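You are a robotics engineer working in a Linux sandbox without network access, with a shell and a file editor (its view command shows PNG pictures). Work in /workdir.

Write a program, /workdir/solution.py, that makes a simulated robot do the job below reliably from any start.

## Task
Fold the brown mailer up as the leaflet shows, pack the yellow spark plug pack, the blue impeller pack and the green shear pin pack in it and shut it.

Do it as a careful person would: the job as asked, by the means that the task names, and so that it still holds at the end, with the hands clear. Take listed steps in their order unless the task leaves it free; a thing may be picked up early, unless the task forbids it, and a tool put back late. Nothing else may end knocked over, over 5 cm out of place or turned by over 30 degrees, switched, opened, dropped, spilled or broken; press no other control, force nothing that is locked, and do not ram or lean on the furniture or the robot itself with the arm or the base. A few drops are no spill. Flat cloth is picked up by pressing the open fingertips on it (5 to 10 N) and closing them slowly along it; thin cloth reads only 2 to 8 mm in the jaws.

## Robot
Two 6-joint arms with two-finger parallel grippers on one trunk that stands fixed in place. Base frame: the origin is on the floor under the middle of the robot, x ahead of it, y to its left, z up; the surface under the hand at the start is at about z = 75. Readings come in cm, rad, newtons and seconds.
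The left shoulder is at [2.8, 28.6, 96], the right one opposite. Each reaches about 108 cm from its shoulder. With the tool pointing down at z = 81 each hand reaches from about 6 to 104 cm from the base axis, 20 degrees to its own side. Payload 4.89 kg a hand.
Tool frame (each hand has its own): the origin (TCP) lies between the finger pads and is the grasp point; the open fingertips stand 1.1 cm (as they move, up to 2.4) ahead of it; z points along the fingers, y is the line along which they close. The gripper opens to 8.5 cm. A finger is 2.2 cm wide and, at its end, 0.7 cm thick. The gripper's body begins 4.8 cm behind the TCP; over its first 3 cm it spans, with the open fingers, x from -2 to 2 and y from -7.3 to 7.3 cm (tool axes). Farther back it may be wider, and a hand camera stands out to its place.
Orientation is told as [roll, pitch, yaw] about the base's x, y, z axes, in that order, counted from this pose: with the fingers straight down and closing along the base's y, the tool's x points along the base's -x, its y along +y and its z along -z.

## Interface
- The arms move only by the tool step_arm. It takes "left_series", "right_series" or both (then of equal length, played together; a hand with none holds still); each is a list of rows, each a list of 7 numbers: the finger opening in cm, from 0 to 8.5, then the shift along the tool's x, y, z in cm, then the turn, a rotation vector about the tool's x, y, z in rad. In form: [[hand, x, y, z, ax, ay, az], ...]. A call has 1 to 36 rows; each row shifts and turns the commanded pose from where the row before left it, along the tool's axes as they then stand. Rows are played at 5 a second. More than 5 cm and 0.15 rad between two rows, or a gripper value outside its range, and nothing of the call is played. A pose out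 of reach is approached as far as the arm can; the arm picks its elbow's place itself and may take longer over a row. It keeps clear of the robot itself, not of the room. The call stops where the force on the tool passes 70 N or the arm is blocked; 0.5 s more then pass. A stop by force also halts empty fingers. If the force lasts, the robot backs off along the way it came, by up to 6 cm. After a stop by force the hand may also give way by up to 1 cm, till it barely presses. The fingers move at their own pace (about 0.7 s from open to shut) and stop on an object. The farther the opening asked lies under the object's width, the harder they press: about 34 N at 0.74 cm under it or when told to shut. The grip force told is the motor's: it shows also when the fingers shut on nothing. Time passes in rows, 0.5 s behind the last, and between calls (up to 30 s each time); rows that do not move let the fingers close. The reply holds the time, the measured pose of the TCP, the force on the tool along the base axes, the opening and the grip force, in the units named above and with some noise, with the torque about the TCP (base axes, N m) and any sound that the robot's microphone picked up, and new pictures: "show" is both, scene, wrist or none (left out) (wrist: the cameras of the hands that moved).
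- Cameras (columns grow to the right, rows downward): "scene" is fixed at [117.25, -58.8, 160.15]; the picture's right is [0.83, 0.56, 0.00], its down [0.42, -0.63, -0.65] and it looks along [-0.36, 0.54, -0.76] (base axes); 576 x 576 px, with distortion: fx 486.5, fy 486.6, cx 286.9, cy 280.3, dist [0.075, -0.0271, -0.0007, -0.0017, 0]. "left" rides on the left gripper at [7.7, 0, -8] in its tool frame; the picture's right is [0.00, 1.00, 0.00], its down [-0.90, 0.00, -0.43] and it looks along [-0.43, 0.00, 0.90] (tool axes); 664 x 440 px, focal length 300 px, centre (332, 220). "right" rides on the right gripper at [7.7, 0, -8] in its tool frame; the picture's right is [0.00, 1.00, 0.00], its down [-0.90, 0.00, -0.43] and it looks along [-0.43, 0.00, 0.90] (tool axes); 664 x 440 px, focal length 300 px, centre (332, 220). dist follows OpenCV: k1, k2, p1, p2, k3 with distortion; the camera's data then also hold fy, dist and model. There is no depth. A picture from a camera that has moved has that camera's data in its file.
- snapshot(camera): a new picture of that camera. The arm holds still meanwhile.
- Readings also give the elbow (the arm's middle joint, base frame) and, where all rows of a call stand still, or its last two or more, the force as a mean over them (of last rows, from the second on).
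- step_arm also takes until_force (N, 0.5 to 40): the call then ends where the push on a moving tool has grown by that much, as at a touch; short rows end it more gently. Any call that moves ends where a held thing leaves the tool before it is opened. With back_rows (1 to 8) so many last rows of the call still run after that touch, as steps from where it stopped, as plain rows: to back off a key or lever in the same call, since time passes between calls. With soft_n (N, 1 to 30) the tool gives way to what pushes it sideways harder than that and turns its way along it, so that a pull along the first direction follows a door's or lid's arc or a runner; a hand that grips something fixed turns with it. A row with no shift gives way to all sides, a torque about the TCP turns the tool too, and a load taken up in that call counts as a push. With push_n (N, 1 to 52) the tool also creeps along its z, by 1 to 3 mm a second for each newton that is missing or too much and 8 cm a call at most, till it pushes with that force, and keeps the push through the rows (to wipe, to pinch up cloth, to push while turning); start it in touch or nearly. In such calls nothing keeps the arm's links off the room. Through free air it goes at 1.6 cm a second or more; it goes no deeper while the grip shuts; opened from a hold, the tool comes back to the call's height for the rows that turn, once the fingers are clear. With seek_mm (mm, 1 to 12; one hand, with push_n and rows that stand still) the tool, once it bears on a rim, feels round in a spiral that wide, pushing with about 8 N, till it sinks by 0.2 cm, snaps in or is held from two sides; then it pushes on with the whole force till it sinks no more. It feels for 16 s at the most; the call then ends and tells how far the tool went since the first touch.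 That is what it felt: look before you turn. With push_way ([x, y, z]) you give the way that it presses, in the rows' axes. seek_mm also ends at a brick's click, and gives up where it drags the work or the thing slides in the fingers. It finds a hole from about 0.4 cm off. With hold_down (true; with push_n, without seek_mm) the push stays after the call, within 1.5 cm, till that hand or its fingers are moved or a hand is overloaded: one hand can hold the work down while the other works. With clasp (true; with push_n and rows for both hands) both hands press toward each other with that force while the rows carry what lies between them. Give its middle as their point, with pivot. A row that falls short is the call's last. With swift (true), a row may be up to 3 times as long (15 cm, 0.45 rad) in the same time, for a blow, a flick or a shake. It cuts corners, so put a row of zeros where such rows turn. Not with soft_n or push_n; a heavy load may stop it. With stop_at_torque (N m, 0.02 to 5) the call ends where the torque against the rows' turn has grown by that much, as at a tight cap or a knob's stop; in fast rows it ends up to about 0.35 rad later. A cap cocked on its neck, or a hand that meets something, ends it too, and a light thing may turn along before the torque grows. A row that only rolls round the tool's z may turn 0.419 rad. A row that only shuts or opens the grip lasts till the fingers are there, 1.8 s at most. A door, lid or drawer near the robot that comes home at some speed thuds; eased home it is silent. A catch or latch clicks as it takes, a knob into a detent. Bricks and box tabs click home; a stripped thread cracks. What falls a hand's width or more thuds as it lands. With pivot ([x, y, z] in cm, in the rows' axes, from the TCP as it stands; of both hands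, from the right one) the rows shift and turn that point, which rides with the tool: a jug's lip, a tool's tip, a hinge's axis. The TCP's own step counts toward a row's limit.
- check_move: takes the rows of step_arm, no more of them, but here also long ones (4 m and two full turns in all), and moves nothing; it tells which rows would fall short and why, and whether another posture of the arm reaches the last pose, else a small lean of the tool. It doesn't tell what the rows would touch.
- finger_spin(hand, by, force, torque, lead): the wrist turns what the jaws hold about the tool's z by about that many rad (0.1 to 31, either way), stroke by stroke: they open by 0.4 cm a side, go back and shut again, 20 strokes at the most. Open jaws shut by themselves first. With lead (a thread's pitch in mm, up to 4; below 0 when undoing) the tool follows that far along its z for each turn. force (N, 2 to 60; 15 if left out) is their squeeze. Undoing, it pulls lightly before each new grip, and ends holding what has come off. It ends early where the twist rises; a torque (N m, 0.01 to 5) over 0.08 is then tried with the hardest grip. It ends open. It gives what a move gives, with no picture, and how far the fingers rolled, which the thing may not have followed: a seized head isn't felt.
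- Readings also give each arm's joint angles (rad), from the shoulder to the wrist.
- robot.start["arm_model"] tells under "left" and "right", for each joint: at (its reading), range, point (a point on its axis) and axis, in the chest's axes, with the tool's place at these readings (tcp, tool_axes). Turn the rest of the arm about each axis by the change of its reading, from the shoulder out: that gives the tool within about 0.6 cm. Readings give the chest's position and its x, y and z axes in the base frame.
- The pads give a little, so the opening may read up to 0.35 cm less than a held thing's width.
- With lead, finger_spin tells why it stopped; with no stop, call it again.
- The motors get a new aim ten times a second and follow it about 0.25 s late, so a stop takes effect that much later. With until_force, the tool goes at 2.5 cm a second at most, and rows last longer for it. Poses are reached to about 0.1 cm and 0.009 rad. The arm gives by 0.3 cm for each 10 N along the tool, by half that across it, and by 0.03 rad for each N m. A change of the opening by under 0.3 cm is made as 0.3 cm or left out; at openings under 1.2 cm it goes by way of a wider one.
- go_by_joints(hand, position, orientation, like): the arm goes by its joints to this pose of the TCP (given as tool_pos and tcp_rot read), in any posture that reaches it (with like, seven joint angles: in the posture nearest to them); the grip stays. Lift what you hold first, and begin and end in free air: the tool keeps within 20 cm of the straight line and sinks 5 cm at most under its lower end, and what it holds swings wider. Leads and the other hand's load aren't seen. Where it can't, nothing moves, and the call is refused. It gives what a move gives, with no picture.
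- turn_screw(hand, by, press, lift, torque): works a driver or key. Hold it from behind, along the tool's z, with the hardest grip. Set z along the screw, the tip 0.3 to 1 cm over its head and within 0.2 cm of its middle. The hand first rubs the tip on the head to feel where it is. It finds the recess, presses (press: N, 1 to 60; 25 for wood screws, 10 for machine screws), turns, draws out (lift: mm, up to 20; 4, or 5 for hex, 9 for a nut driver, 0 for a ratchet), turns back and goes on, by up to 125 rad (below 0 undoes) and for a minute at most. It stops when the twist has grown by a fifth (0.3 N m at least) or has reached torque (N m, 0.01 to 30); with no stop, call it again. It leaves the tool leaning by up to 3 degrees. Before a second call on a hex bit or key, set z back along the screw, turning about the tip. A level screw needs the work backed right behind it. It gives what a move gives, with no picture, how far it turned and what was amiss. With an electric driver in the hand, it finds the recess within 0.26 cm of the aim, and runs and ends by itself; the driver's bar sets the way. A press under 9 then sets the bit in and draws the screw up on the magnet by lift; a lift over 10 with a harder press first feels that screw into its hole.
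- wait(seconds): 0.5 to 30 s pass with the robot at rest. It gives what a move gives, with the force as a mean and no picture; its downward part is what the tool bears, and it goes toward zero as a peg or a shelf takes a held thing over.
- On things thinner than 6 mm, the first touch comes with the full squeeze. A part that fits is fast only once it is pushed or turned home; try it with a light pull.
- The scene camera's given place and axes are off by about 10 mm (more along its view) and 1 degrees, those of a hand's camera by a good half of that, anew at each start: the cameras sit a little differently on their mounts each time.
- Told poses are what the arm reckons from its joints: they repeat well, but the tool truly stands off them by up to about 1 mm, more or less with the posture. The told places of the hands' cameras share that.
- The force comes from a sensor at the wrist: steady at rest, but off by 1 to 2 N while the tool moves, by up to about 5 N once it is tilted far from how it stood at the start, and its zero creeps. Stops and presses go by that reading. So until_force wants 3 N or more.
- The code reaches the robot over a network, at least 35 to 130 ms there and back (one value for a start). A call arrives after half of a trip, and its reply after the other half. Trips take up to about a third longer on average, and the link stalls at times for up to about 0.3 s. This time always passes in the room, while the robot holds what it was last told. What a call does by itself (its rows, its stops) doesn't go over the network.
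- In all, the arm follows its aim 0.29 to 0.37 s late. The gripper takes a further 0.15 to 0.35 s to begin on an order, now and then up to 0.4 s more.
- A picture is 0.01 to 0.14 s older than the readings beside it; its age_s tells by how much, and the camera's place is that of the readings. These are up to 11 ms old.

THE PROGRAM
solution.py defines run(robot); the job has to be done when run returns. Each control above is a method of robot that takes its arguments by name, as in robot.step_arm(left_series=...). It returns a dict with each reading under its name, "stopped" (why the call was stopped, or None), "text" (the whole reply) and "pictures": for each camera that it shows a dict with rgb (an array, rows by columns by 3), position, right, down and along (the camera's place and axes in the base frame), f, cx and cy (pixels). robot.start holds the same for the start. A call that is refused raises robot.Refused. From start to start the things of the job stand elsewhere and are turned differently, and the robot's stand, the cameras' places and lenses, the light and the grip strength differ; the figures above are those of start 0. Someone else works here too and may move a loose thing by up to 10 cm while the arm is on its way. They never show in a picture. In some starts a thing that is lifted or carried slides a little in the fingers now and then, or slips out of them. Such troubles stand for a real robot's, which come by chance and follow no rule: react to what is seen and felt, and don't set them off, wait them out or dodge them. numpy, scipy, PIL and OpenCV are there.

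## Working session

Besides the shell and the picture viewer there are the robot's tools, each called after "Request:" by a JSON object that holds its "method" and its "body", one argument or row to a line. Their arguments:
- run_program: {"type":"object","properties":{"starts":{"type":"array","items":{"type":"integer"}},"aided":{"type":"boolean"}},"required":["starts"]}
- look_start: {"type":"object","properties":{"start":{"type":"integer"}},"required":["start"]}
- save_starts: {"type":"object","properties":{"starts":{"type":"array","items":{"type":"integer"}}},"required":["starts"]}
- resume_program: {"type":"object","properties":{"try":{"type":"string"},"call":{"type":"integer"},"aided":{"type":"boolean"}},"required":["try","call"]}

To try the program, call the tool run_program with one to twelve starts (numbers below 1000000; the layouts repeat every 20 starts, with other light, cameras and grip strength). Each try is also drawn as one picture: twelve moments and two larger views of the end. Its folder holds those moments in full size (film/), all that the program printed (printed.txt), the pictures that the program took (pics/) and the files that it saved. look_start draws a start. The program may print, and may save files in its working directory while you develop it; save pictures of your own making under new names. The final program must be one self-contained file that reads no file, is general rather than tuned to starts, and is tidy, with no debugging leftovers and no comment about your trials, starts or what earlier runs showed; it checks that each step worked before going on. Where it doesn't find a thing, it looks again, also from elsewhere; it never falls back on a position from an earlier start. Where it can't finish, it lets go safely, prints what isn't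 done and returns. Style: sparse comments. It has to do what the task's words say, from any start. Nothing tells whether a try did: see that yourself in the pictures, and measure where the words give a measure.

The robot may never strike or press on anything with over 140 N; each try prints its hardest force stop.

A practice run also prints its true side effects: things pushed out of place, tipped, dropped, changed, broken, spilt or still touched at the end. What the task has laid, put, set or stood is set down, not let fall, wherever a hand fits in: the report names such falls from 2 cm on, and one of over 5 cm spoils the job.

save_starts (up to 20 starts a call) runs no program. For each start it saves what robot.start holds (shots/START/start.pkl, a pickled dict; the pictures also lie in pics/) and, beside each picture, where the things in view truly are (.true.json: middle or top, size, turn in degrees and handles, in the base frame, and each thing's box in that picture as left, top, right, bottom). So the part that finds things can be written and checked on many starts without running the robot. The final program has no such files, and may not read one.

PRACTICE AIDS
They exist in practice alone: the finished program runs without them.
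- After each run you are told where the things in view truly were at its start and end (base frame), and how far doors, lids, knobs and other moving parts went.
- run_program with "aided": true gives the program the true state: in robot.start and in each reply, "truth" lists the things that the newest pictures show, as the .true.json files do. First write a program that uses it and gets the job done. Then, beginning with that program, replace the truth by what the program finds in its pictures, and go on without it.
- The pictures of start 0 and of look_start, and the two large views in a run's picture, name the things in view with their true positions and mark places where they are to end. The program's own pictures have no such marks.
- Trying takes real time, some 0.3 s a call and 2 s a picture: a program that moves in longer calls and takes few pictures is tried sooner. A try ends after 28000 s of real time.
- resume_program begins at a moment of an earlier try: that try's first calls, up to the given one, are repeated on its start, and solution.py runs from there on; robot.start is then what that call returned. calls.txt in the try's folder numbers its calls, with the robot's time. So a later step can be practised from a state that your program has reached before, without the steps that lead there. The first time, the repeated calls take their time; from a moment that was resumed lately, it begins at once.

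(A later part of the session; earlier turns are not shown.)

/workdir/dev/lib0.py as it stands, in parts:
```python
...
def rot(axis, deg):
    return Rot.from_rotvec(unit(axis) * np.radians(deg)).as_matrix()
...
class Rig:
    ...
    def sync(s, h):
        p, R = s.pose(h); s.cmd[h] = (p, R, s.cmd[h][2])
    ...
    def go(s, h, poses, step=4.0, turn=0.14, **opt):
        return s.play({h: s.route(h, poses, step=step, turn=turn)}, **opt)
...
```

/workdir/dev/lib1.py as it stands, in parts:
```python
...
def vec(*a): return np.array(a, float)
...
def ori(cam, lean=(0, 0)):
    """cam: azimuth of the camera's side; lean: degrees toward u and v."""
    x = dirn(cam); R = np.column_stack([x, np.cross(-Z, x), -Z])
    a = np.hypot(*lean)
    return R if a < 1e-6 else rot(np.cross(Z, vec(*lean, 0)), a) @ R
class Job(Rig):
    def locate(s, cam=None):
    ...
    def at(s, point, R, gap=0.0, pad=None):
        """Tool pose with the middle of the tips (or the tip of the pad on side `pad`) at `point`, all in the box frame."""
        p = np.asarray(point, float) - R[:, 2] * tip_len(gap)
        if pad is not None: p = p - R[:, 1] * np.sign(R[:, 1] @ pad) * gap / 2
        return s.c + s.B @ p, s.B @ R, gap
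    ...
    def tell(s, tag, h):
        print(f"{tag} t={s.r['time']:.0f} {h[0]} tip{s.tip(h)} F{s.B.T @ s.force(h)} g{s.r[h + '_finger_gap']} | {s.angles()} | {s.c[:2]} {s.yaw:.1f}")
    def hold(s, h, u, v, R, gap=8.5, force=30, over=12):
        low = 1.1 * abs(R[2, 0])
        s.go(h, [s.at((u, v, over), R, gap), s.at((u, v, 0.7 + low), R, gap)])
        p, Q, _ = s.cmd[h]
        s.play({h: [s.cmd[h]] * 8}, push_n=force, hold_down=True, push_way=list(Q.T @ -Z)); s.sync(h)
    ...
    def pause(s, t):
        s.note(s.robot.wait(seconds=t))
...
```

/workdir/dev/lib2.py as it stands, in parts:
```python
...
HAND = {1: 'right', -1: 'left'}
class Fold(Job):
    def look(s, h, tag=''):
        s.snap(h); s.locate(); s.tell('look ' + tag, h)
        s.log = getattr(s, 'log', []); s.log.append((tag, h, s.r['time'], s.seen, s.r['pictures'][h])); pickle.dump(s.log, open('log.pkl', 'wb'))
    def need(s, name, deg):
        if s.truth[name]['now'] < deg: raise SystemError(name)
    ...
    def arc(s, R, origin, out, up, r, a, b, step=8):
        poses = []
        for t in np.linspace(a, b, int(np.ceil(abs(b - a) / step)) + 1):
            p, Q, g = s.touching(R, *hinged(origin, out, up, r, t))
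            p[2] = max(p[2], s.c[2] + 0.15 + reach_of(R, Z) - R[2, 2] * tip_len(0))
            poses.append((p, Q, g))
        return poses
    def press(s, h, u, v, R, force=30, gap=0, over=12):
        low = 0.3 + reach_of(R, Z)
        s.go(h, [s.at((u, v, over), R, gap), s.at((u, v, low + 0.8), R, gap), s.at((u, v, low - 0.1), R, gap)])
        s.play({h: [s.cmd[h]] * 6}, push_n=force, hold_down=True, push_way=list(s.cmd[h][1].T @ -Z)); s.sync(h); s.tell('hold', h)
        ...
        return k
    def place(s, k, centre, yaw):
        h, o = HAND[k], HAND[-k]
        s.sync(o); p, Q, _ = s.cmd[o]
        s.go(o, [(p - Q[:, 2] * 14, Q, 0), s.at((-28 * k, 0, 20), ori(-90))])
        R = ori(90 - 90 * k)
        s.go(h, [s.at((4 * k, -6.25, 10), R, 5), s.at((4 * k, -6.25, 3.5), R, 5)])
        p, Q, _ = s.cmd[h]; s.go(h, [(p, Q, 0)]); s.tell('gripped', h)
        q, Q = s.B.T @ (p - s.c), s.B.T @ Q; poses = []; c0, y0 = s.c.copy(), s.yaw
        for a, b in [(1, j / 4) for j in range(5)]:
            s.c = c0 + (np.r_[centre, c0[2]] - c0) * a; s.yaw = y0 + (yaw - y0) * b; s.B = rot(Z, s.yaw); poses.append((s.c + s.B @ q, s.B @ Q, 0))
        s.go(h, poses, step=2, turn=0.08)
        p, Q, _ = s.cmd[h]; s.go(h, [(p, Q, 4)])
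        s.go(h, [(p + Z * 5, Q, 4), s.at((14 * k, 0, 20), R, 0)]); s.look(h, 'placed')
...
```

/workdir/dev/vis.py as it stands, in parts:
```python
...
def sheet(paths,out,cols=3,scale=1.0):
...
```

Request:
{"method": "run_program", "body": {
  "starts": [2],
  "aided": true
}}

```text
start 2: the program ran to its end; ended at 79 s after 31 calls; force stops 0; side effects: spares is still touched; picture: runs/022_start2/film.png
truly, at the start (base frame, cm): brown mailer middle [46.3, 17.7, 75.1], turned -74.0 degrees; yellow spark plug pack middle [59.5, -17.5, 77.1], turned -91.0 degrees; brown mailer inside top [46.6, 17.8, 75.3], turned -74.0 degrees; blue impeller pack middle [52.5, -17.4, 77.2], turned -91.0 degrees; green shear pin pack middle [44.5, -17.2, 76.9], turned -91.0 degrees; brown mailer lid middle [64.0, 22.9, 75.1], turned to -0.0 degrees (shut 90.0, open 0.0); brown mailer tuck flap middle [72.4, 25.4, 75.1], turned to -0.0 degrees (shut 90.0, open 0.0); spares board middle [51.0, -17.3, 75.4], turned -91.0 degrees; mailer leaflet middle [91.1, 19.5, 88.3], turned -93.0 degrees; brown mailer right lid wing middle [67.3, 11.9, 75.1], turned to 0.0 degrees (shut 90.0, open 0.0); brown mailer left lid wing middle [60.8, 34.0, 75.1], turned to 0.0 degrees (shut 90.0, open 0.0); brown mailer back wall middle [55.2, 20.3, 75.1], turned to -0.0 degrees (shut 90.0, open 0.0); used spark plug middle [62.4, -49.5, 79.4], turned 180.0 degrees; used spark plug middle [66.0, -49.5, 79.4], turned 180.0 degrees; brown mailer right back ear middle [58.6, 8.1, 75.1], turned to 0.0 degrees (shut 90.0, open 0.0); brown mailer left back ear middle [51.5, 32.5, 75.1], turned to 0.0 degrees (shut 90.0, open 0.0)
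truly, at the end (base frame, cm): brown mailer middle [46.7, 19.4, 75.1], turned -89.0 degrees; yellow spark plug pack middle [59.5, -17.5, 77.1], turned -91.0 degrees; blue impeller pack middle [52.5, -17.4, 77.2], turned -91.0 degrees; green shear pin pack middle [44.5, -17.2, 76.9], turned -91.0 degrees; brown mailer back wall middle [56.0, 19.6, 75.2], turned to 1.2 degrees (shut 90.0, open 0.0); brown mailer left outer wall middle [46.4, 32.9, 75.2], turned to 0.2 degrees (shut 90.0, open 0.0); brown mailer left front ear middle [39.6, 32.0, 78.1], turned to -8.3 degrees (shut 90.0, open 0.0); brown mailer left back ear middle [55.6, 32.3, 75.2], turned to 0.1 degrees (shut 90.0, open 0.0); brown mailer left wall top middle [46.4, 36.4, 75.2], turned to -0.1 degrees (shut 90.0, open 0.0); brown mailer right outer wall middle [47.0, 5.9, 75.2], turned to 0.0 degrees (shut 90.0, open 0.0); brown mailer right back ear middle [56.1, 6.8, 75.2], turned to 0.1 degrees (shut 90.0, open 0.0); brown mailer lid middle [65.1, 19.7, 75.2], turned to -1.5 degrees (shut 90.0, open 0.0); brown mailer left inner wall middle [46.3, 39.8, 75.2], turned to -0.1 degrees (shut 90.0, open 0.0); brown mailer right wall top middle [47.0, 2.4, 75.2], turned to -0.0 degrees (shut 90.0, open 0.0); brown mailer left lid wing middle [65.0, 31.3, 75.2], turned to -0.0 degrees (shut 90.0, open 0.0); brown mailer right lid wing middle [65.5, 8.2, 75.2], turned to -0.0 degrees (shut 90.0, open 0.0)
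truly, parts that move: brown mailer lid turns from 90 (shut) to 0 (open) degrees: -0 at the start, -1.5 to -0 on the way, -1.5 at the end; brown mailer tuck flap turns from 90 (shut) to 0 (open) degrees: -0 at the start, -0 to -0 on the way, 0 at the end; brown mailer right lid wing turns from 90 (shut) to 0 (open) degrees: 0 at the start, 0 to 0 on the way, -0 at the end; brown mailer left lid wing turns from 90 (shut) to 0 (open) degrees: 0 at the start, 0 to 0 on the way, -0 at the end; brown mailer back wall turns from 90 (shut) to 0 (open) degrees: -0 at the start, -0 to 1.2 on the way, 1.2 at the end; brown mailer right back ear turns from 90 (shut) to 0 (open) degrees: 0 at the start, 0 to 0.1 on the way, 0.1 at the end; brown mailer left back ear turns from 90 (shut) to 0 (open) degrees: 0 at the start, 0 to 0.1 on the way, 0.1 at the end; brown mailer right front ear turns from 90 (shut) to 0 (open) degrees: -0 at the start, -20.7 to 0.2 on the way, -8.3 at the end
start [46.3  17.69 75.  ] -73.73979529168804
hold t=7 l tip[-0.94  1.39  0.32] F[-0.98 -7.63 36.5 ] g0.0 |  | [46.3  17.69] -73.7
push t=12 r tip[  4.03 -13.54   0.07] F[-0.44 -9.35  1.6 ] g0.0 |  | [46.3  17.69] -73.7
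push t=13 r tip[  4.06 -13.27   0.07] F[  2.77 -13.72   2.1 ] g0.0 | Louterwall=1 | [46.3  17.69] -73.7
push t=15 r tip[  4.07 -13.23   0.07] F[  2.86 -15.21   2.9 ] g0.0 | Louterwall=1 | [46.3  17.69] -73.7
lifted t=18 r tip[  4.08 -11.66   4.02] F[  3.85 -16.44   7.6 ] g0.0 | frontwall=39 Louterwall=1 | [46.3  17.69] -73.7
look front prised t=21 r tip[  5.84 -12.43  17.97] F[-0.46  0.56 -0.3 ] g0.0 | frontwall=14 Louterwall=1 | [46.66 17.8 ] -73.2
bent t=28 r tip[ 4.4  -2.33  3.34] F[-1.16 -9.37  5.3 ] g0.0 | frontwall=142 Lfrontear=-14 Rfrontear=-14 | [46.66 17.8 ] -73.2
held t=36 r tip[ 4.42 -2.21  3.22] F[-2.06 -6.48  3.3 ] g0.0 | frontwall=144 Lfrontear=-21 Rfrontear=-21 | [46.66 17.8 ] -73.2
look front up t=40 r tip[  7.91 -10.01  19.94] F[0.24 0.45 0.  ] g0.0 | frontwall=85 Lfrontear=-8 Rfrontear=-8 | [46.66 17.8 ] -73.2
gripped t=48 r tip[ 3.97 -6.16  3.1 ] F[-0.69 -0.21  0.7 ] g0.28 | frontwall=90 Lfrontear=-8 Rfrontear=-8 | [46.66 17.8 ] -73.2
look placed t=53 r tip[14.09  0.14 19.93] F[-0.3  0.3  0.3] g0.0 | frontwall=85 Lfrontear=-8 Rfrontear=-8 | [46.54 19.32] -90.0
hold t=61 l tip[-0.83  0.7   0.3 ] F[ 0.3 -5.3 30.1] g0.0 | frontwall=85 Lfrontear=-8 Rfrontear=-8 | [46.54 19.32] -90.0
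push t=65 r tip[ 9.81 26.43  0.08] F[1.8 0.4 0.3] g0.0 | frontwall=85 Lfrontear=-8 Rfrontear=-8 | [46.54 19.32] -90.0
push t=67 r tip[ 9.72 26.5   0.05] F[5.9 2.  0.6] g0.0 | frontwall=85 Lfrontear=-8 Rfrontear=-8 | [46.54 19.32] -90.0
push t=68 r tip[ 9.69 26.5   0.05] F[5.  1.4 0.6] g0.0 | frontwall=85 Lfrontear=-8 Rfrontear=-8 | [46.54 19.32] -90.0
push t=70 r tip[ 9.57 26.56  0.07] F[6.  1.7 0.1] g0.0 | frontwall=85 Lfrontear=-8 Rfrontear=-8 | [46.54 19.32] -90.0
lifted t=76 r tip[ 9.23 21.98 12.82] F[-0.   0.3  0.3] g0.0 | backwall=1 frontwall=85 Lfrontear=-8 lid=-2 Rfrontear=-8 | [46.54 19.32] -90.0
look back prised t=79 r tip[24.44 16.34 15.91] F[ 0.88 -0.82  1.5 ] g0.0 | backwall=1 frontwall=85 Lfrontear=-8 lid=-2 Rfrontear=-8 | [46.68 19.4 ] -88.9
failed back wall
```

```bash
cd /workdir
python3 - <<'EOF'
s=open('dev/lib2.py').read()
a=s.index("    def place("); 
new='''    def free(s, h, d=14):
        s.sync(h); p, Q, g = s.cmd[h]; s.go(h, [(p - Q[:, 2] * d, Q, g)])
    def park(s, h):
        k = 1 if h == 'right' else -1
        s.go(h, [s.at((26 * k, -4, 20), ori(-90), 0)])
    def grip(s, h, u=4.5):
        k = 1 if h == 'right' else -1; R = ori(90 - 90 * k)
        s.go(h, [s.at((u * k, -6.25, 10), R, 4), s.at((u * k, -6.25, 3.3), R, 4), 1])
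        p, Q, _ = s.cmd[h]; s.go(h, [(p, Q, 0)]); s.tell('gripped', h)
        s.held = s.B.T @ (p - s.c), s.B.T @ Q
    def tilted(s, axis, deg, about, lift=0.0):
        T = rot(axis, deg); q, Q = s.held
        return s.c + s.B @ (about + T @ (q - about) + Z * lift), s.B @ T @ Q, 0
    def ungrip(s, h):
        p, Q, _ = s.cmd[h]; s.go(h, [(p, Q, 3.5)]); s.go(h, [(p + Z * 6, Q, 3.5)])
    def place(s, centre, yaw):
        s.grip('left'); poses = []; y0 = s.yaw; s.c = np.r_[centre, s.c[2]]
        for b in np.linspace(0, 1, 5):
            s.yaw = y0 + (yaw - y0) * b; s.B = rot(Z, s.yaw); poses.append(s.tilted(U, 0, Z))
        s.go('left', poses, step=2, turn=0.08)
    def back_wall(s):
        R = ori(-90, (45, 0))
        s.go('left', [s.tilted(U, 15, vec(0, -6.15, 0), 0.3)])
        s.go('right', [s.at((24, 17, 12), R)]); s.look('right', 'tilted')
        print({k: v['centre'] for k, v in s.seen.items() if 'wing' in k or 'tuck' in k})
        s.go('right', [s.at((18, 20.2, 0.8), R), 1, s.at((12.3, 20.2, 0.8), R)], step=3)
        s.go('left', [s.tilted(U, 0, vec(0, -6.15, 0))]); s.tell('lowered', 'left')
        s.ungrip('left')
        s.press('left', -4, -1.5, ori(-90, (-30, 0)), force=30, over=9)
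        def bend(a, b, ua, ub, ra, rb):
            n = int(np.ceil(abs(b - a) / 6)) + 1
            return [s.arc(R, (u, 6.15, 0.15), V, Z, r, t, t)[0] for t, u, r in zip(np.linspace(a, b, n), np.linspace(ua, ub, n), np.linspace(ra, rb, n))]
        s.go('right', bend(8, 50, 12.3, 12.3, 14, 13) + bend(50, 90, 12.3, 10.3, 13, 12.5), step=2.5, show='both'); s.tell('raised', 'right')
        s.sync('left'); p, Q, _ = s.cmd['left']
        s.go('left', [(p - Q[:, 2] * 10, Q, 0), s.at((-20, 0, 9), ori(-180, (-25, 0)), 8.5)])
        s.hold('left', -19.5, 0, ori(-180, (-25, 0)), force=25, over=4)
        s.go('right', bend(90, 115, 10.3, 8.7, 12.5, 11.5) + bend(115, 150, 8.7, 8.5, 11.5, 8), step=2.5, show='both'); s.tell('bent', 'right')
        s.pause(8); s.tell('held', 'right')
        s.go('right', bend(150, 110, 8.5, 9, 8, 11.5) + bend(110, 75, 9, 12, 11.5, 12) + [s.at((20, 10, 14), R), s.at((26, -2, 20), R)]); s.look('right', 'back up'); s.need('back wall', 70)
    def ear(s, side, sv, top=147):
        h = HAND[side]; R = rot(Z, -12 * side) @ ori(-90, (45 * side, 0)) if sv > 0 else ori(-90, (45 * side, 0))
        H = (10 * side, 6.15 * sv, 3.0); out, up = U * side, -V * sv
        s.go(h, [s.at((side * 20, sv * 8.6, 8), R), s.at((side * 14.3, sv * 8.6, 3), R), 1] + s.arc(R, H, out, up, 4.3, 0, top, 10), step=3, show='wrist'); s.tell('bent', h)
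        s.pause(8); s.tell('held', h)
        s.go(h, s.arc(R, H, out, up, 4.3, top, 70, 15) + [s.at((side * 18, 0, 9), R)])
    def ears(s, side):
        h = HAND[side]
        s.ear(side, 1); s.ear(side, -1)
        s.go(h, [s.at((side * 22, -2, 18), ori(-90, (45 * side, 0)))]); s.look(h, 'ears')
'''
open('dev/lib2.py','w').write(s[:a]+new)
EOF
cat > dev/e13.py <<'EOF'
def run(robot):
    g = Fold(robot); g.locate('right'); print('start', g.c, g.yaw)
    try:
        g.park('right'); g.free('left')
        g.place((g.c[0], -17.3 + 7.5 + 29), -90); g.back_wall()
        g.free('left', 10); g.grip('left'); g.ears(1)
    except SystemError as e: print('failed', e)
EOF
cat dev/lib0.py dev/lib1.py dev/lib2.py dev/e13.py > solution.py; cat runs/022_start2/calls.txt | head -20
```

```text
1 2.3 s step_arm
2 5.3 s step_arm
3 7.2 s step_arm
4 11.6 s step_arm
5 13.1 s step_arm
6 14.6 s step_arm
7 18.4 s step_arm
8 21.2 s step_arm
9 21.3 s snapshot
10 27.6 s step_arm
11 36.2 s wait
12 39.6 s step_arm
13 39.7 s snapshot
14 42.5 s step_arm
15 46.0 s step_arm
16 47.7 s step_arm
17 49.5 s step_arm
18 50.8 s step_arm
19 53.0 s step_arm
20 53.1 s snapshot
```

Request:
{"method": "resume_program", "body": {
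  "try": "runs/022_start2",
  "call": 13,
  "aided": true
}}

```text
start 2: the program ran to its end; ended at 96 s after 23 calls; force stops 0; side effects: spares left inner is still touched; picture: runs/023_start2/film.png
truly, at the start (base frame, cm): brown mailer middle [46.3, 17.7, 75.1], turned -74.0 degrees; yellow spark plug pack middle [59.5, -17.5, 77.1], turned -91.0 degrees; brown mailer inside top [46.6, 17.8, 75.3], turned -74.0 degrees; blue impeller pack middle [52.5, -17.4, 77.2], turned -91.0 degrees; green shear pin pack middle [44.5, -17.2, 76.9], turned -91.0 degrees; brown mailer lid middle [64.0, 22.9, 75.1], turned to -0.0 degrees (shut 90.0, open 0.0); brown mailer tuck flap middle [72.4, 25.4, 75.1], turned to -0.0 degrees (shut 90.0, open 0.0); spares board middle [51.0, -17.3, 75.4], turned -91.0 degrees; mailer leaflet middle [91.1, 19.5, 88.3], turned -93.0 degrees; brown mailer right lid wing middle [67.3, 11.9, 75.1], turned to 0.0 degrees (shut 90.0, open 0.0); brown mailer left lid wing middle [60.8, 34.0, 75.1], turned to 0.0 degrees (shut 90.0, open 0.0); brown mailer back wall middle [55.2, 20.3, 75.1], turned to -0.0 degrees (shut 90.0, open 0.0); used spark plug middle [62.4, -49.5, 79.4], turned 180.0 degrees; used spark plug middle [66.0, -49.5, 79.4], turned 180.0 degrees; brown mailer right back ear middle [58.6, 8.1, 75.1], turned to 0.0 degrees (shut 90.0, open 0.0); brown mailer left back ear middle [51.5, 32.5, 75.1], turned to 0.0 degrees (shut 90.0, open 0.0)
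truly, at the end (base frame, cm): brown mailer middle [45.5, 19.2, 75.2], turned -91.0 degrees; yellow spark plug pack middle [59.5, -17.5, 77.1], turned -91.0 degrees; brown mailer inside top [45.9, 19.2, 75.3], turned -91.0 degrees; blue impeller pack middle [52.5, -17.4, 77.2], turned -91.0 degrees; green shear pin pack middle [44.5, -17.2, 76.9], turned -91.0 degrees; brown mailer left inner wall middle [45.8, 39.7, 75.1], turned to 0.4 degrees (shut 90.0, open 0.0); brown mailer left wall top middle [45.8, 36.2, 75.1], turned to -0.3 degrees (shut 90.0, open 0.0); brown mailer left outer wall middle [45.7, 32.7, 75.1], turned to -0.0 degrees (shut 90.0, open 0.0); brown mailer left front ear middle [38.9, 32.0, 78.1], turned to -8.2 degrees (shut 90.0, open 0.0); brown mailer left back ear middle [54.9, 31.9, 75.2], turned to 0.2 degrees (shut 90.0, open 0.0); brown mailer left lid wing middle [64.2, 30.5, 75.2], turned to 0.2 degrees (shut 90.0, open 0.0); brown mailer front wall middle [39.1, 19.3, 78.3], turned to 84.9 degrees (shut 90.0, open 0.0); brown mailer back wall middle [54.9, 19.1, 75.2], turned to 0.0 degrees (shut 90.0, open 0.0); brown mailer right inner wall middle [45.3, -1.2, 75.2], turned to -0.0 degrees (shut 90.0, open 0.0); brown mailer right wall top middle [45.3, 2.3, 75.2], turned to -0.0 degrees (shut 90.0, open 0.0); spares board middle [51.0, -17.3, 75.4], turned -91.0 degrees
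truly, parts that move: brown mailer lid turns from 90 (shut) to 0 (open) degrees: -0 at the start, -0 to 0.4 on the way, -0 at the end; brown mailer tuck flap turns from 90 (shut) to 0 (open) degrees: -0 at the start, -0 to -0 on the way, 0 at the end; brown mailer right lid wing turns from 90 (shut) to 0 (open) degrees: 0 at the start, 0 to 0 on the way, 0 at the end; brown mailer left lid wing turns from 90 (shut) to 0 (open) degrees: 0 at the start, 0 to 0.2 on the way, 0.2 at the end; brown mailer back wall turns from 90 (shut) to 0 (open) degrees: -0 at the start, -0 to 0.3 on the way, 0 at the end; brown mailer right back ear turns from 90 (shut) to 0 (open) degrees: 0 at the start, 0 to 0.1 on the way, 0.1 at the end; brown mailer left back ear turns from 90 (shut) to 0 (open) degrees: 0 at the start, 0 to 0.2 on the way, 0.2 at the end; brown mailer right front ear turns from 90 (shut) to 0 (open) degrees: -0 at the start, -20.7 to 0.2 on the way, -8.3 at the end
start [46.66 17.8  75.  ] -73.19130837379315
gripped t=48 l tip[-4.48 -6.52  1.98] F[-0.83  0.36  1.3 ] g0.28 | frontwall=90 Lfrontear=-8 Rfrontear=-8 | [46.66 17.8 ] -73.2
look tilted t=53 r tip[23.99 17.98 12.06] F[ 1.7  -0.48  1.4 ] g0.0 | frontwall=75 Lfrontear=-8 Rfrontear=-8 | [45.94 19.2 ] -90.6
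{'right lid wing': [64.4, 7.6, 75.2]}
lowered t=58 l tip[-4.39 -6.49  2.06] F[-0.29 -0.6   0.3 ] g0.28 | frontwall=90 Lfrontear=-8 Rfrontear=-8 | [45.94 19.2 ] -90.6
hold t=66 l tip[-3.99 -1.71  0.31] F[ 0.84 -4.09 30.7 ] g0.0 | frontwall=85 Lfrontear=-8 | [45.94 19.2 ] -90.6
raised t=70 r tip[10.41  7.32 12.62] F[ 1.6  -0.08  1.3 ] g0.0 | frontwall=85 Lfrontear=-8 | [45.94 19.2 ] -90.6
bent t=81 r tip[ 8.61 -0.31  5.15] F[ 1.9  -0.48  1.8 ] g0.0 | frontwall=85 Lfrontear=-8 Rfrontear=-8 | [45.94 19.2 ] -90.6
held t=90 r tip[ 8.61 -0.31  5.16] F[ 1.91 -0.98  1.9 ] g0.0 | frontwall=85 Lfrontear=-8 Rfrontear=-8 | [45.94 19.2 ] -90.6
look back up t=96 r tip[26.06 -1.64 20.06] F[ 1.8  -0.38  1.4 ] g0.0 | frontwall=85 Lfrontear=-8 | [45.55 19.24] -90.6
failed back wall
```

```bash
cd /workdir
python3 - <<'EOF'
s=open('dev/lib2.py').read()
s=s.replace("s.sync(h); p, Q, g = s.cmd[h]; s.go(h, [(p - Q[:, 2] * d, Q, g)])","s.sync(h); p, Q, g = s.cmd[h]; s.go(h, [(p - Q[:, 2] * d, Q, g), 1]); s.sync(h)")
s=s.replace("s.go('left', [s.tilted(U, 15, vec(0, -6.15, 0), 0.3)])\n        s.go('right', [s.at((24, 17, 12), R)]); s.look('right', 'tilted')","s.go('left', [s.tilted(-V, 9, vec(-20, 0, 0))])\n        s.go('right', [s.at((24, 17, 12), R)], show='both')")
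s=s.replace("""        s.sync('left'); p, Q, _ = s.cmd['left']
        s.go('left', [(p - Q[:, 2] * 10, Q, 0), s.at((-20, 0, 9), ori(-180, (-25, 0)), 8.5)])
""","""        s.free('left', 10); s.go('left', [s.at((-20, 0, 9), ori(-180, (-25, 0)), 8.5)])
""")
s=s.replace("s.tell('lowered', 'left')","s.tell('lowered', 'left')")
open('dev/lib2.py','w').write(s)
EOF
cat dev/lib0.py dev/lib1.py dev/lib2.py dev/e13.py > solution.py
```

```text
(no output)
```

Request:
{"method": "resume_program", "body": {
  "try": "runs/022_start2",
  "call": 13,
  "aided": true
}}

```text
start 2: the program ran to its end; ended at 97 s after 23 calls; force stops 0; side effects: spares left inner is still touched; picture: runs/024_start2/film.png
truly, at the start (base frame, cm): brown mailer middle [46.3, 17.7, 75.1], turned -74.0 degrees; yellow spark plug pack middle [59.5, -17.5, 77.1], turned -91.0 degrees; brown mailer inside top [46.6, 17.8, 75.3], turned -74.0 degrees; blue impeller pack middle [52.5, -17.4, 77.2], turned -91.0 degrees; green shear pin pack middle [44.5, -17.2, 76.9], turned -91.0 degrees; brown mailer lid middle [64.0, 22.9, 75.1], turned to -0.0 degrees (shut 90.0, open 0.0); brown mailer tuck flap middle [72.4, 25.4, 75.1], turned to -0.0 degrees (shut 90.0, open 0.0); spares board middle [51.0, -17.3, 75.4], turned -91.0 degrees; mailer leaflet middle [91.1, 19.5, 88.3], turned -93.0 degrees; brown mailer right lid wing middle [67.3, 11.9, 75.1], turned to 0.0 degrees (shut 90.0, open 0.0); brown mailer left lid wing middle [60.8, 34.0, 75.1], turned to 0.0 degrees (shut 90.0, open 0.0); brown mailer back wall middle [55.2, 20.3, 75.1], turned to -0.0 degrees (shut 90.0, open 0.0); used spark plug middle [62.4, -49.5, 79.4], turned 180.0 degrees; used spark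 plug middle [66.0, -49.5, 79.4], turned 180.0 degrees; brown mailer right back ear middle [58.6, 8.1, 75.1], turned to 0.0 degrees (shut 90.0, open 0.0); brown mailer left back ear middle [51.5, 32.5, 75.1], turned to 0.0 degrees (shut 90.0, open 0.0)
truly, at the end (base frame, cm): brown mailer middle [46.6, 20.8, 75.2], turned -86.0 degrees; yellow spark plug pack middle [59.5, -17.5, 77.1], turned -91.0 degrees; brown mailer inside top [47.0, 20.8, 75.3], turned -86.0 degrees; blue impeller pack middle [52.5, -17.4, 77.2], turned -91.0 degrees; green shear pin pack middle [44.5, -17.2, 76.9], turned -91.0 degrees; brown mailer left wall top middle [45.3, 37.7, 75.1], turned to -0.6 degrees (shut 90.0, open 0.0); brown mailer left inner wall middle [45.0, 41.1, 75.1], turned to 0.7 degrees (shut 90.0, open 0.0); brown mailer left outer wall middle [45.5, 34.2, 75.2], turned to -0.0 degrees (shut 90.0, open 0.0); brown mailer left back ear middle [54.7, 34.2, 75.2], turned to 0.1 degrees (shut 90.0, open 0.0); brown mailer left front ear middle [38.8, 32.9, 78.1], turned to -8.3 degrees (shut 90.0, open 0.0); brown mailer left lid wing middle [64.2, 33.7, 75.2], turned to 1.3 degrees (shut 90.0, open 0.0); brown mailer back wall middle [55.9, 21.5, 75.2], turned to -0.1 degrees (shut 90.0, open 0.0); brown mailer front wall middle [40.2, 20.3, 78.3], turned to 84.9 degrees (shut 90.0, open 0.0); brown mailer right inner wall middle [48.1, 0.4, 75.2], turned to -0.1 degrees (shut 90.0, open 0.0); spares board middle [51.0, -17.3, 75.4], turned -91.0 degrees; brown mailer lid middle [65.0, 22.2, 75.2], turned to 0.1 degrees (shut 90.0, open 0.0)
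truly, parts that move: brown mailer lid turns from 90 (shut) to 0 (open) degrees: -0 at the start, -0 to 0.1 on the way, 0.1 at the end; brown mailer tuck flap turns from 90 (shut) to 0 (open) degrees: -0 at the start, -0.1 to -0 on the way, -0.1 at the end; brown mailer right lid wing turns from 90 (shut) to 0 (open) degrees: 0 at the start, 0 to 3.6 on the way, 1.1 at the end; brown mailer left lid wing turns from 90 (shut) to 0 (open) degrees: 0 at the start, 0 to 1.3 on the way, 1.3 at the end; brown mailer back wall turns from 90 (shut) to 0 (open) degrees: -0 at the start, -0.1 to 0.9 on the way, -0.1 at the end; brown mailer right back ear turns from 90 (shut) to 0 (open) degrees: 0 at the start, 0 to 0.1 on the way, 0.1 at the end; brown mailer left back ear turns from 90 (shut) to 0 (open) degrees: 0 at the start, 0 to 0.1 on the way, 0.1 at the end; brown mailer front wall turns from 90 (shut) to 0 (open) degrees: 85 at the start, 84.9 to 97.4 on the way, 84.9 at the end
start [46.66 17.8  75.  ] -73.19130837379315
gripped t=49 l tip[-4.53 -6.27  3.08] F[-0.55  0.59  0.6 ] g0.28 | frontwall=90 Lfrontear=-8 Rfrontear=-8 | [46.66 17.8 ] -73.2
{'right lid wing': [65.2, 8.0, 79.2]}
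lowered t=58 l tip[-4.56 -6.19  3.09] F[-2.3 -0.6  0.1] g0.31 | backwall=1 frontwall=97 Lfrontear=-8 Linnerwall=1 Louterwall=1 Lwalltop=1 Rlidwing=4 | [46.66 19.2 ] -90.0
hold t=66 l tip[-4.01 -1.43  0.33] F[ 1.8 -3.5 29.3] g0.0 | frontwall=85 Lfrontear=-8 Linnerwall=1 Louterwall=0 Lwalltop=1 Rlidwing=1 | [46.66 19.2 ] -90.0
raised t=70 r tip[10.44  7.36 12.67] F[2.  0.1 1.5] g0.0 | frontwall=85 Lfrontear=-8 Linnerwall=1 Louterwall=0 Lwalltop=1 | [46.66 19.2 ] -90.0
bent t=82 r tip[ 8.68 -0.26  5.12] F[ 1.8 -0.6  1.6] g0.0 | frontwall=85 Lfrontear=-8 Linnerwall=1 Lwalltop=-0 Rfrontear=-8 | [46.66 19.2 ] -90.0
held t=91 r tip[ 8.69 -0.25  5.13] F[ 1.7 -0.8  1.7] g0.0 | frontwall=85 Lfrontear=-8 Linnerwall=1 Lwalltop=-0 Rfrontear=-8 | [46.66 19.2 ] -90.0
look back up t=97 r tip[27.37 -4.12 20.12] F[ 1.53 -0.93  1.1 ] g0.0 | frontwall=85 Lfrontear=-8 Linnerwall=1 Llidwing=1 Lwalltop=-1 | [46.58 20.8 ] -85.4
failed back wall
```

```bash
cd /workdir; python3 - <<'EOF'
s=open('dev/lib2.py').read()
s=s.replace("""        R = ori(-90, (45, 0))
        s.go('left', [s.tilted(-V, 9""","""        R = ori(-90, (62, 0))
        s.go('left', [s.tilted(-V, 9""")
s=s.replace("[s.at((18, 20.2, 0.8), R), 1, s.at((12.3, 20.2, 0.8), R)]","[s.at((17, 20.2, 6), R), s.at((16.5, 20.2, 0.8), R), 1, s.at((12, 20.2, 0.8), R)]")
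s=s.replace("s.go('right', [s.at((24, 17, 12), R)], show='both')","s.go('right', [s.at((22, 17, 12), R)], show='both')")
s=s.replace("force=30, over=9)\n","force=30, over=9); s.look('right', 'pressed')\n")
s=s.replace("bend(8, 50, 12.3, 12.3, 14, 13) + bend(50, 90, 12.3, 10.3, 13, 12.5), step=2.5, show='both'); s.tell('raised', 'right')","bend(8, 50, 12, 12, 14, 13) + bend(50, 90, 12, 10.5, 13, 12.5), step=2.5, show='both'); s.tell('raised', 'right'); s.need('back wall', 60)")
open('dev/lib2.py','w').write(s)
EOF
cat dev/lib0.py dev/lib1.py dev/lib2.py dev/e13.py > solution.py
```

```text
(no output)
```

Request:
{"method": "resume_program", "body": {
  "try": "runs/022_start2",
  "call": 13,
  "aided": true
}}

```text
start 2: the program ran to its end; ended at 70 s after 16 calls; force stops 1, the hardest at 70 N; side effects: spares is still touched; picture: runs/025_start2/film.png
truly, at the start (base frame, cm): brown mailer middle [46.3, 17.7, 75.1], turned -74.0 degrees; yellow spark plug pack middle [59.5, -17.5, 77.1], turned -91.0 degrees; brown mailer inside top [46.6, 17.8, 75.3], turned -74.0 degrees; blue impeller pack middle [52.5, -17.4, 77.2], turned -91.0 degrees; green shear pin pack middle [44.5, -17.2, 76.9], turned -91.0 degrees; brown mailer lid middle [64.0, 22.9, 75.1], turned to -0.0 degrees (shut 90.0, open 0.0); brown mailer tuck flap middle [72.4, 25.4, 75.1], turned to -0.0 degrees (shut 90.0, open 0.0); spares board middle [51.0, -17.3, 75.4], turned -91.0 degrees; mailer leaflet middle [91.1, 19.5, 88.3], turned -93.0 degrees; brown mailer right lid wing middle [67.3, 11.9, 75.1], turned to 0.0 degrees (shut 90.0, open 0.0); brown mailer left lid wing middle [60.8, 34.0, 75.1], turned to 0.0 degrees (shut 90.0, open 0.0); brown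 mailer back wall middle [55.2, 20.3, 75.1], turned to -0.0 degrees (shut 90.0, open 0.0); used spark plug middle [62.4, -49.5, 79.4], turned 180.0 degrees; used spark plug middle [66.0, -49.5, 79.4], turned 180.0 degrees; brown mailer right back ear middle [58.6, 8.1, 75.1], turned to 0.0 degrees (shut 90.0, open 0.0); brown mailer left back ear middle [51.5, 32.5, 75.1], turned to 0.0 degrees (shut 90.0, open 0.0)
truly, at the end (base frame, cm): brown mailer middle [46.8, 19.7, 75.1], turned -88.0 degrees; yellow spark plug pack middle [59.5, -17.5, 77.1], turned -91.0 degrees; brown mailer inside top [47.2, 19.7, 75.3], turned -88.0 degrees; blue impeller pack middle [52.5, -17.4, 77.2], turned -91.0 degrees; green shear pin pack middle [44.5, -17.2, 76.9], turned -91.0 degrees; brown mailer front wall middle [40.3, 19.5, 78.3], turned to 84.8 degrees (shut 90.0, open 0.0); brown mailer left outer wall middle [46.2, 33.2, 75.2], turned to 0.3 degrees (shut 90.0, open 0.0); brown mailer left front ear middle [39.4, 32.1, 78.1], turned to -8.3 degrees (shut 90.0, open 0.0); brown mailer back wall middle [56.1, 20.1, 75.2], turned to 0.0 degrees (shut 90.0, open 0.0); brown mailer left wall top middle [46.1, 36.7, 75.2], turned to 1.1 degrees (shut 90.0, open 0.0); brown mailer left back ear middle [55.4, 32.8, 75.2], turned to 0.4 degrees (shut 90.0, open 0.0); brown mailer right back ear middle [56.5, 7.4, 75.2], turned to 0.1 degrees (shut 90.0, open 0.0); brown mailer right outer wall middle [47.3, 6.2, 75.1], turned to 0.0 degrees (shut 90.0, open 0.0); brown mailer left inner wall middle [45.9, 40.1, 75.3], turned to 1.0 degrees (shut 90.0, open 0.0); brown mailer right wall top middle [47.5, 2.8, 75.2], turned to -0.0 degrees (shut 90.0, open 0.0); brown mailer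 right inner wall middle [47.6, -0.7, 75.2], turned to 0.0 degrees (shut 90.0, open 0.0)
truly, parts that move: brown mailer lid turns from 90 (shut) to 0 (open) degrees: -0 at the start, -0.1 to 0.2 on the way, -0.1 at the end; brown mailer tuck flap turns from 90 (shut) to 0 (open) degrees: -0 at the start, -0 to 0.1 on the way, 0.1 at the end; brown mailer right lid wing turns from 90 (shut) to 0 (open) degrees: 0 at the start, 0 to 3.1 on the way, 1.2 at the end; brown mailer left lid wing turns from 90 (shut) to 0 (open) degrees: 0 at the start, 0 to 0 on the way, 0 at the end; brown mailer back wall turns from 90 (shut) to 0 (open) degrees: -0 at the start, -0 to 0.9 on the way, 0 at the end; brown mailer right back ear turns from 90 (shut) to 0 (open) degrees: 0 at the start, 0 to 0.1 on the way, 0.1 at the end; brown mailer left back ear turns from 90 (shut) to 0 (open) degrees: 0 at the start, 0 to 0.4 on the way, 0.4 at the end; brown mailer front wall turns from 90 (shut) to 0 (open) degrees: 85 at the start, 84.8 to 94.4 on the way, 84.8 at the end
start [46.66 17.8  75.  ] -73.19130837379315
gripped t=49 l tip[-4.56 -6.26  3.13] F[-0.45  0.24  0.5 ] g0.28 | frontwall=90 Lfrontear=-8 Rfrontear=-8 | [46.66 17.8 ] -73.2
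{'right lid wing': [65.2, 7.9, 79.1]}
  stopped: stopped in row 8 (right hand): the force on the tool passed its limit at 70 N (the readings are from after the stop); the commanded pose is now the measured one
lowered t=58 l tip[-4.51 -6.1   3.1 ] F[-1.1  0.6  0.3] g0.31 | backwall=1 frontwall=94 Lfrontear=-8 Linnerwall=1 Louterwall=1 Lwalltop=1 Rlidwing=3 | [46.66 19.2 ] -90.0
hold t=66 l tip[-4.   -1.38  0.31] F[ 2.4 -5.9 30.6] g0.0 | frontwall=85 Lfrontear=-8 Linnerwall=1 Lwalltop=1 Rlidwing=1 | [46.66 19.2 ] -90.0
look pressed t=66 r tip[15.28 19.71  1.16] F[ 2.47 -0.8   0.9 ] g0.0 | frontwall=85 Lfrontear=-8 Linnerwall=1 Lwalltop=1 Rlidwing=1 | [46.76 19.72] -87.7
raised t=70 r tip[10.71  7.42 12.81] F[ 3.18 -0.53  1.7 ] g0.0 | frontwall=85 Lfrontear=-8 Linnerwall=1 Lwalltop=1 | [46.76 19.72] -87.7
failed back wall
```

```bash
cd /workdir
python3 - <<'EOF'
s=open('dev/lib2.py').read()
s=s.replace("R = ori(-90, (62, 0))","R = ori(-90, (55, 0))")
s=s.replace("s.at((12, 20.2, 0.8), R)]","s.at((11.8, 20.2, 0.8), R)]")
s=s.replace("        s.ungrip('left')\n        s.press('left', -4","        s.ungrip('left'); s.look('right', 'let go')\n        s.press('left', -4")
open('dev/lib2.py','w').write(s)
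EOF
cat dev/lib0.py dev/lib1.py dev/lib2.py dev/e13.py > solution.py
```

```text
(no output)
```

Request:
{"method": "resume_program", "body": {
  "try": "runs/022_start2",
  "call": 13,
  "aided": true
}}

```text
start 2: the program ran to its end; ended at 70 s after 17 calls; force stops 0; side effects: spares is still touched; picture: runs/026_start2/film.png
truly, at the start (base frame, cm): brown mailer middle [46.3, 17.7, 75.1], turned -74.0 degrees; yellow spark plug pack middle [59.5, -17.5, 77.1], turned -91.0 degrees; brown mailer inside top [46.6, 17.8, 75.3], turned -74.0 degrees; blue impeller pack middle [52.5, -17.4, 77.2], turned -91.0 degrees; green shear pin pack middle [44.5, -17.2, 76.9], turned -91.0 degrees; brown mailer lid middle [64.0, 22.9, 75.1], turned to -0.0 degrees (shut 90.0, open 0.0); brown mailer tuck flap middle [72.4, 25.4, 75.1], turned to -0.0 degrees (shut 90.0, open 0.0); spares board middle [51.0, -17.3, 75.4], turned -91.0 degrees; mailer leaflet middle [91.1, 19.5, 88.3], turned -93.0 degrees; brown mailer right lid wing middle [67.3, 11.9, 75.1], turned to 0.0 degrees (shut 90.0, open 0.0); brown mailer left lid wing middle [60.8, 34.0, 75.1], turned to 0.0 degrees (shut 90.0, open 0.0); brown mailer back wall middle [55.2, 20.3, 75.1], turned to -0.0 degrees (shut 90.0, open 0.0); used spark plug middle [62.4, -49.5, 79.4], turned 180.0 degrees; used spark plug middle [66.0, -49.5, 79.4], turned 180.0 degrees; brown mailer right back ear middle [58.6, 8.1, 75.1], turned to 0.0 degrees (shut 90.0, open 0.0); brown mailer left back ear middle [51.5, 32.5, 75.1], turned to 0.0 degrees (shut 90.0, open 0.0)
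truly, at the end (base frame, cm): brown mailer middle [46.7, 19.8, 75.1], turned -88.0 degrees; yellow spark plug pack middle [59.5, -17.5, 77.1], turned -91.0 degrees; brown mailer inside top [47.1, 19.9, 75.3], turned -88.0 degrees; blue impeller pack middle [52.5, -17.4, 77.2], turned -91.0 degrees; green shear pin pack middle [44.5, -17.2, 76.9], turned -91.0 degrees; brown mailer front wall middle [40.3, 19.6, 78.3], turned to 84.7 degrees (shut 90.0, open 0.0); brown mailer left outer wall middle [46.2, 33.3, 75.2], turned to 0.7 degrees (shut 90.0, open 0.0); brown mailer left front ear middle [39.4, 32.3, 78.1], turned to -8.3 degrees (shut 90.0, open 0.0); brown mailer back wall middle [55.9, 20.2, 76.0], turned to 14.8 degrees (shut 90.0, open 0.0); brown mailer left wall top middle [46.0, 36.8, 75.2], turned to 1.1 degrees (shut 90.0, open 0.0); brown mailer left back ear middle [55.3, 32.9, 75.9], turned to 0.1 degrees (shut 90.0, open 0.0); brown mailer right back ear middle [56.3, 7.5, 75.9], turned to 0.1 degrees (shut 90.0, open 0.0); brown mailer right lid wing middle [65.0, 9.4, 79.5], turned to 34.6 degrees (shut 90.0, open 0.0); brown mailer left inner wall middle [45.9, 40.2, 75.4], turned to 1.0 degrees (shut 90.0, open 0.0); brown mailer right outer wall middle [47.2, 6.4, 75.2], turned to 0.0 degrees (shut 90.0, open 0.0); brown mailer right wall top middle [47.4, 2.9, 75.2], turned to -0.0 degrees (shut 90.0, open 0.0)
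truly, parts that move: brown mailer lid turns from 90 (shut) to 0 (open) degrees: -0 at the start, -0 to 3.8 on the way, 3.8 at the end; brown mailer tuck flap turns from 90 (shut) to 0 (open) degrees: -0 at the start, -0 to -0 on the way, 0 at the end; brown mailer right lid wing turns from 90 (shut) to 0 (open) degrees: 0 at the start, 0 to 34.6 on the way, 34.6 at the end; brown mailer left lid wing turns from 90 (shut) to 0 (open) degrees: 0 at the start, 0 to 0 on the way, 0 at the end; brown mailer back wall turns from 90 (shut) to 0 (open) degrees: -0 at the start, -0 to 14.8 on the way, 14.8 at the end; brown mailer right back ear turns from 90 (shut) to 0 (open) degrees: 0 at the start, 0 to 0.1 on the way, 0.1 at the end; brown mailer left back ear turns from 90 (shut) to 0 (open) degrees: 0 at the start, 0 to 0.1 on the way, 0.1 at the end; brown mailer front wall turns from 90 (shut) to 0 (open) degrees: 85 at the start, 84.7 to 96.7 on the way, 84.7 at the end
start [46.66 17.8  75.  ] -73.19130837379315
gripped t=49 l tip[-4.55 -6.25  3.12] F[-0.42  0.34  0.5 ] g0.28 | frontwall=90 Lfrontear=-8 Rfrontear=-8 | [46.66 17.8 ] -73.2
{'right lid wing': [65.1, 7.9, 79.2]}
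lowered t=58 l tip[-4.55 -6.16  3.17] F[-1.2  0.3  0.4] g0.31 | backwall=1 frontwall=97 Lfrontear=-8 Linnerwall=1 Louterwall=1 Lwalltop=1 Rlidwing=4 | [46.66 19.2 ] -90.0
look let go t=60 r tip[12.76 20.01  0.71] F[ 2.99 -0.66  1.2 ] g0.0 | backwall=1 frontwall=85 Lfrontear=-8 Louterwall=1 Lwalltop=1 Rlidwing=2 | [46.6 19.6] -88.8
hold t=66 l tip[-4.11 -1.39  0.31] F[ 2.44 -2.85 30.6 ] g0.0 | backwall=8 frontwall=85 Lfrontear=-8 Linnerwall=1 Louterwall=1 Lwalltop=1 lid=4 Rlidwing=11 | [46.6 19.6] -88.8
look pressed t=66 r tip[13.18 19.81  0.73] F[ 2.7  -0.08  0.1 ] g0.0 | backwall=8 frontwall=85 Lfrontear=-8 Linnerwall=1 Louterwall=1 Lwalltop=1 lid=4 Rlidwing=11 | [46.64 19.8 ] -88.3
raised t=70 r tip[10.52  7.43 12.64] F[ 2.39 -0.47  1.1 ] g0.0 | backwall=15 frontwall=85 Lfrontear=-8 Linnerwall=1 Louterwall=1 Lwalltop=1 Rlidwing=35 | [46.64 19.8 ] -88.3
failed back wall
```

```bash
cd /workdir; ls runs/026_start2/pics runs/026_start2/film; python3 -c "
import sys; sys.path.insert(0,'dev')
from vis import *
import glob
p=sorted(glob.glob('runs/026_start2/pics/*.png'))
sheet(p[-7:],'v/s.png',3,0.7)"
```

```text
runs/026_start2/film:
00_40s.png
01_47s.png
02_47s.png
03_54s.png
04_54s.png
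05_60s.png
06_60s.png
07_66s.png
08_66s.png
09_70s.png
10_70s.png
11_70s.png

runs/026_start2/pics:
020_right.json
020_right.png
021_right.json
021_right.png
029_right.json
029_right.png
029_scene.json
029_scene.png
035_right.json
035_right.png
039_right.json
039_right.png
040_right.json
040_right.png
040_scene.json
040_scene.png
```

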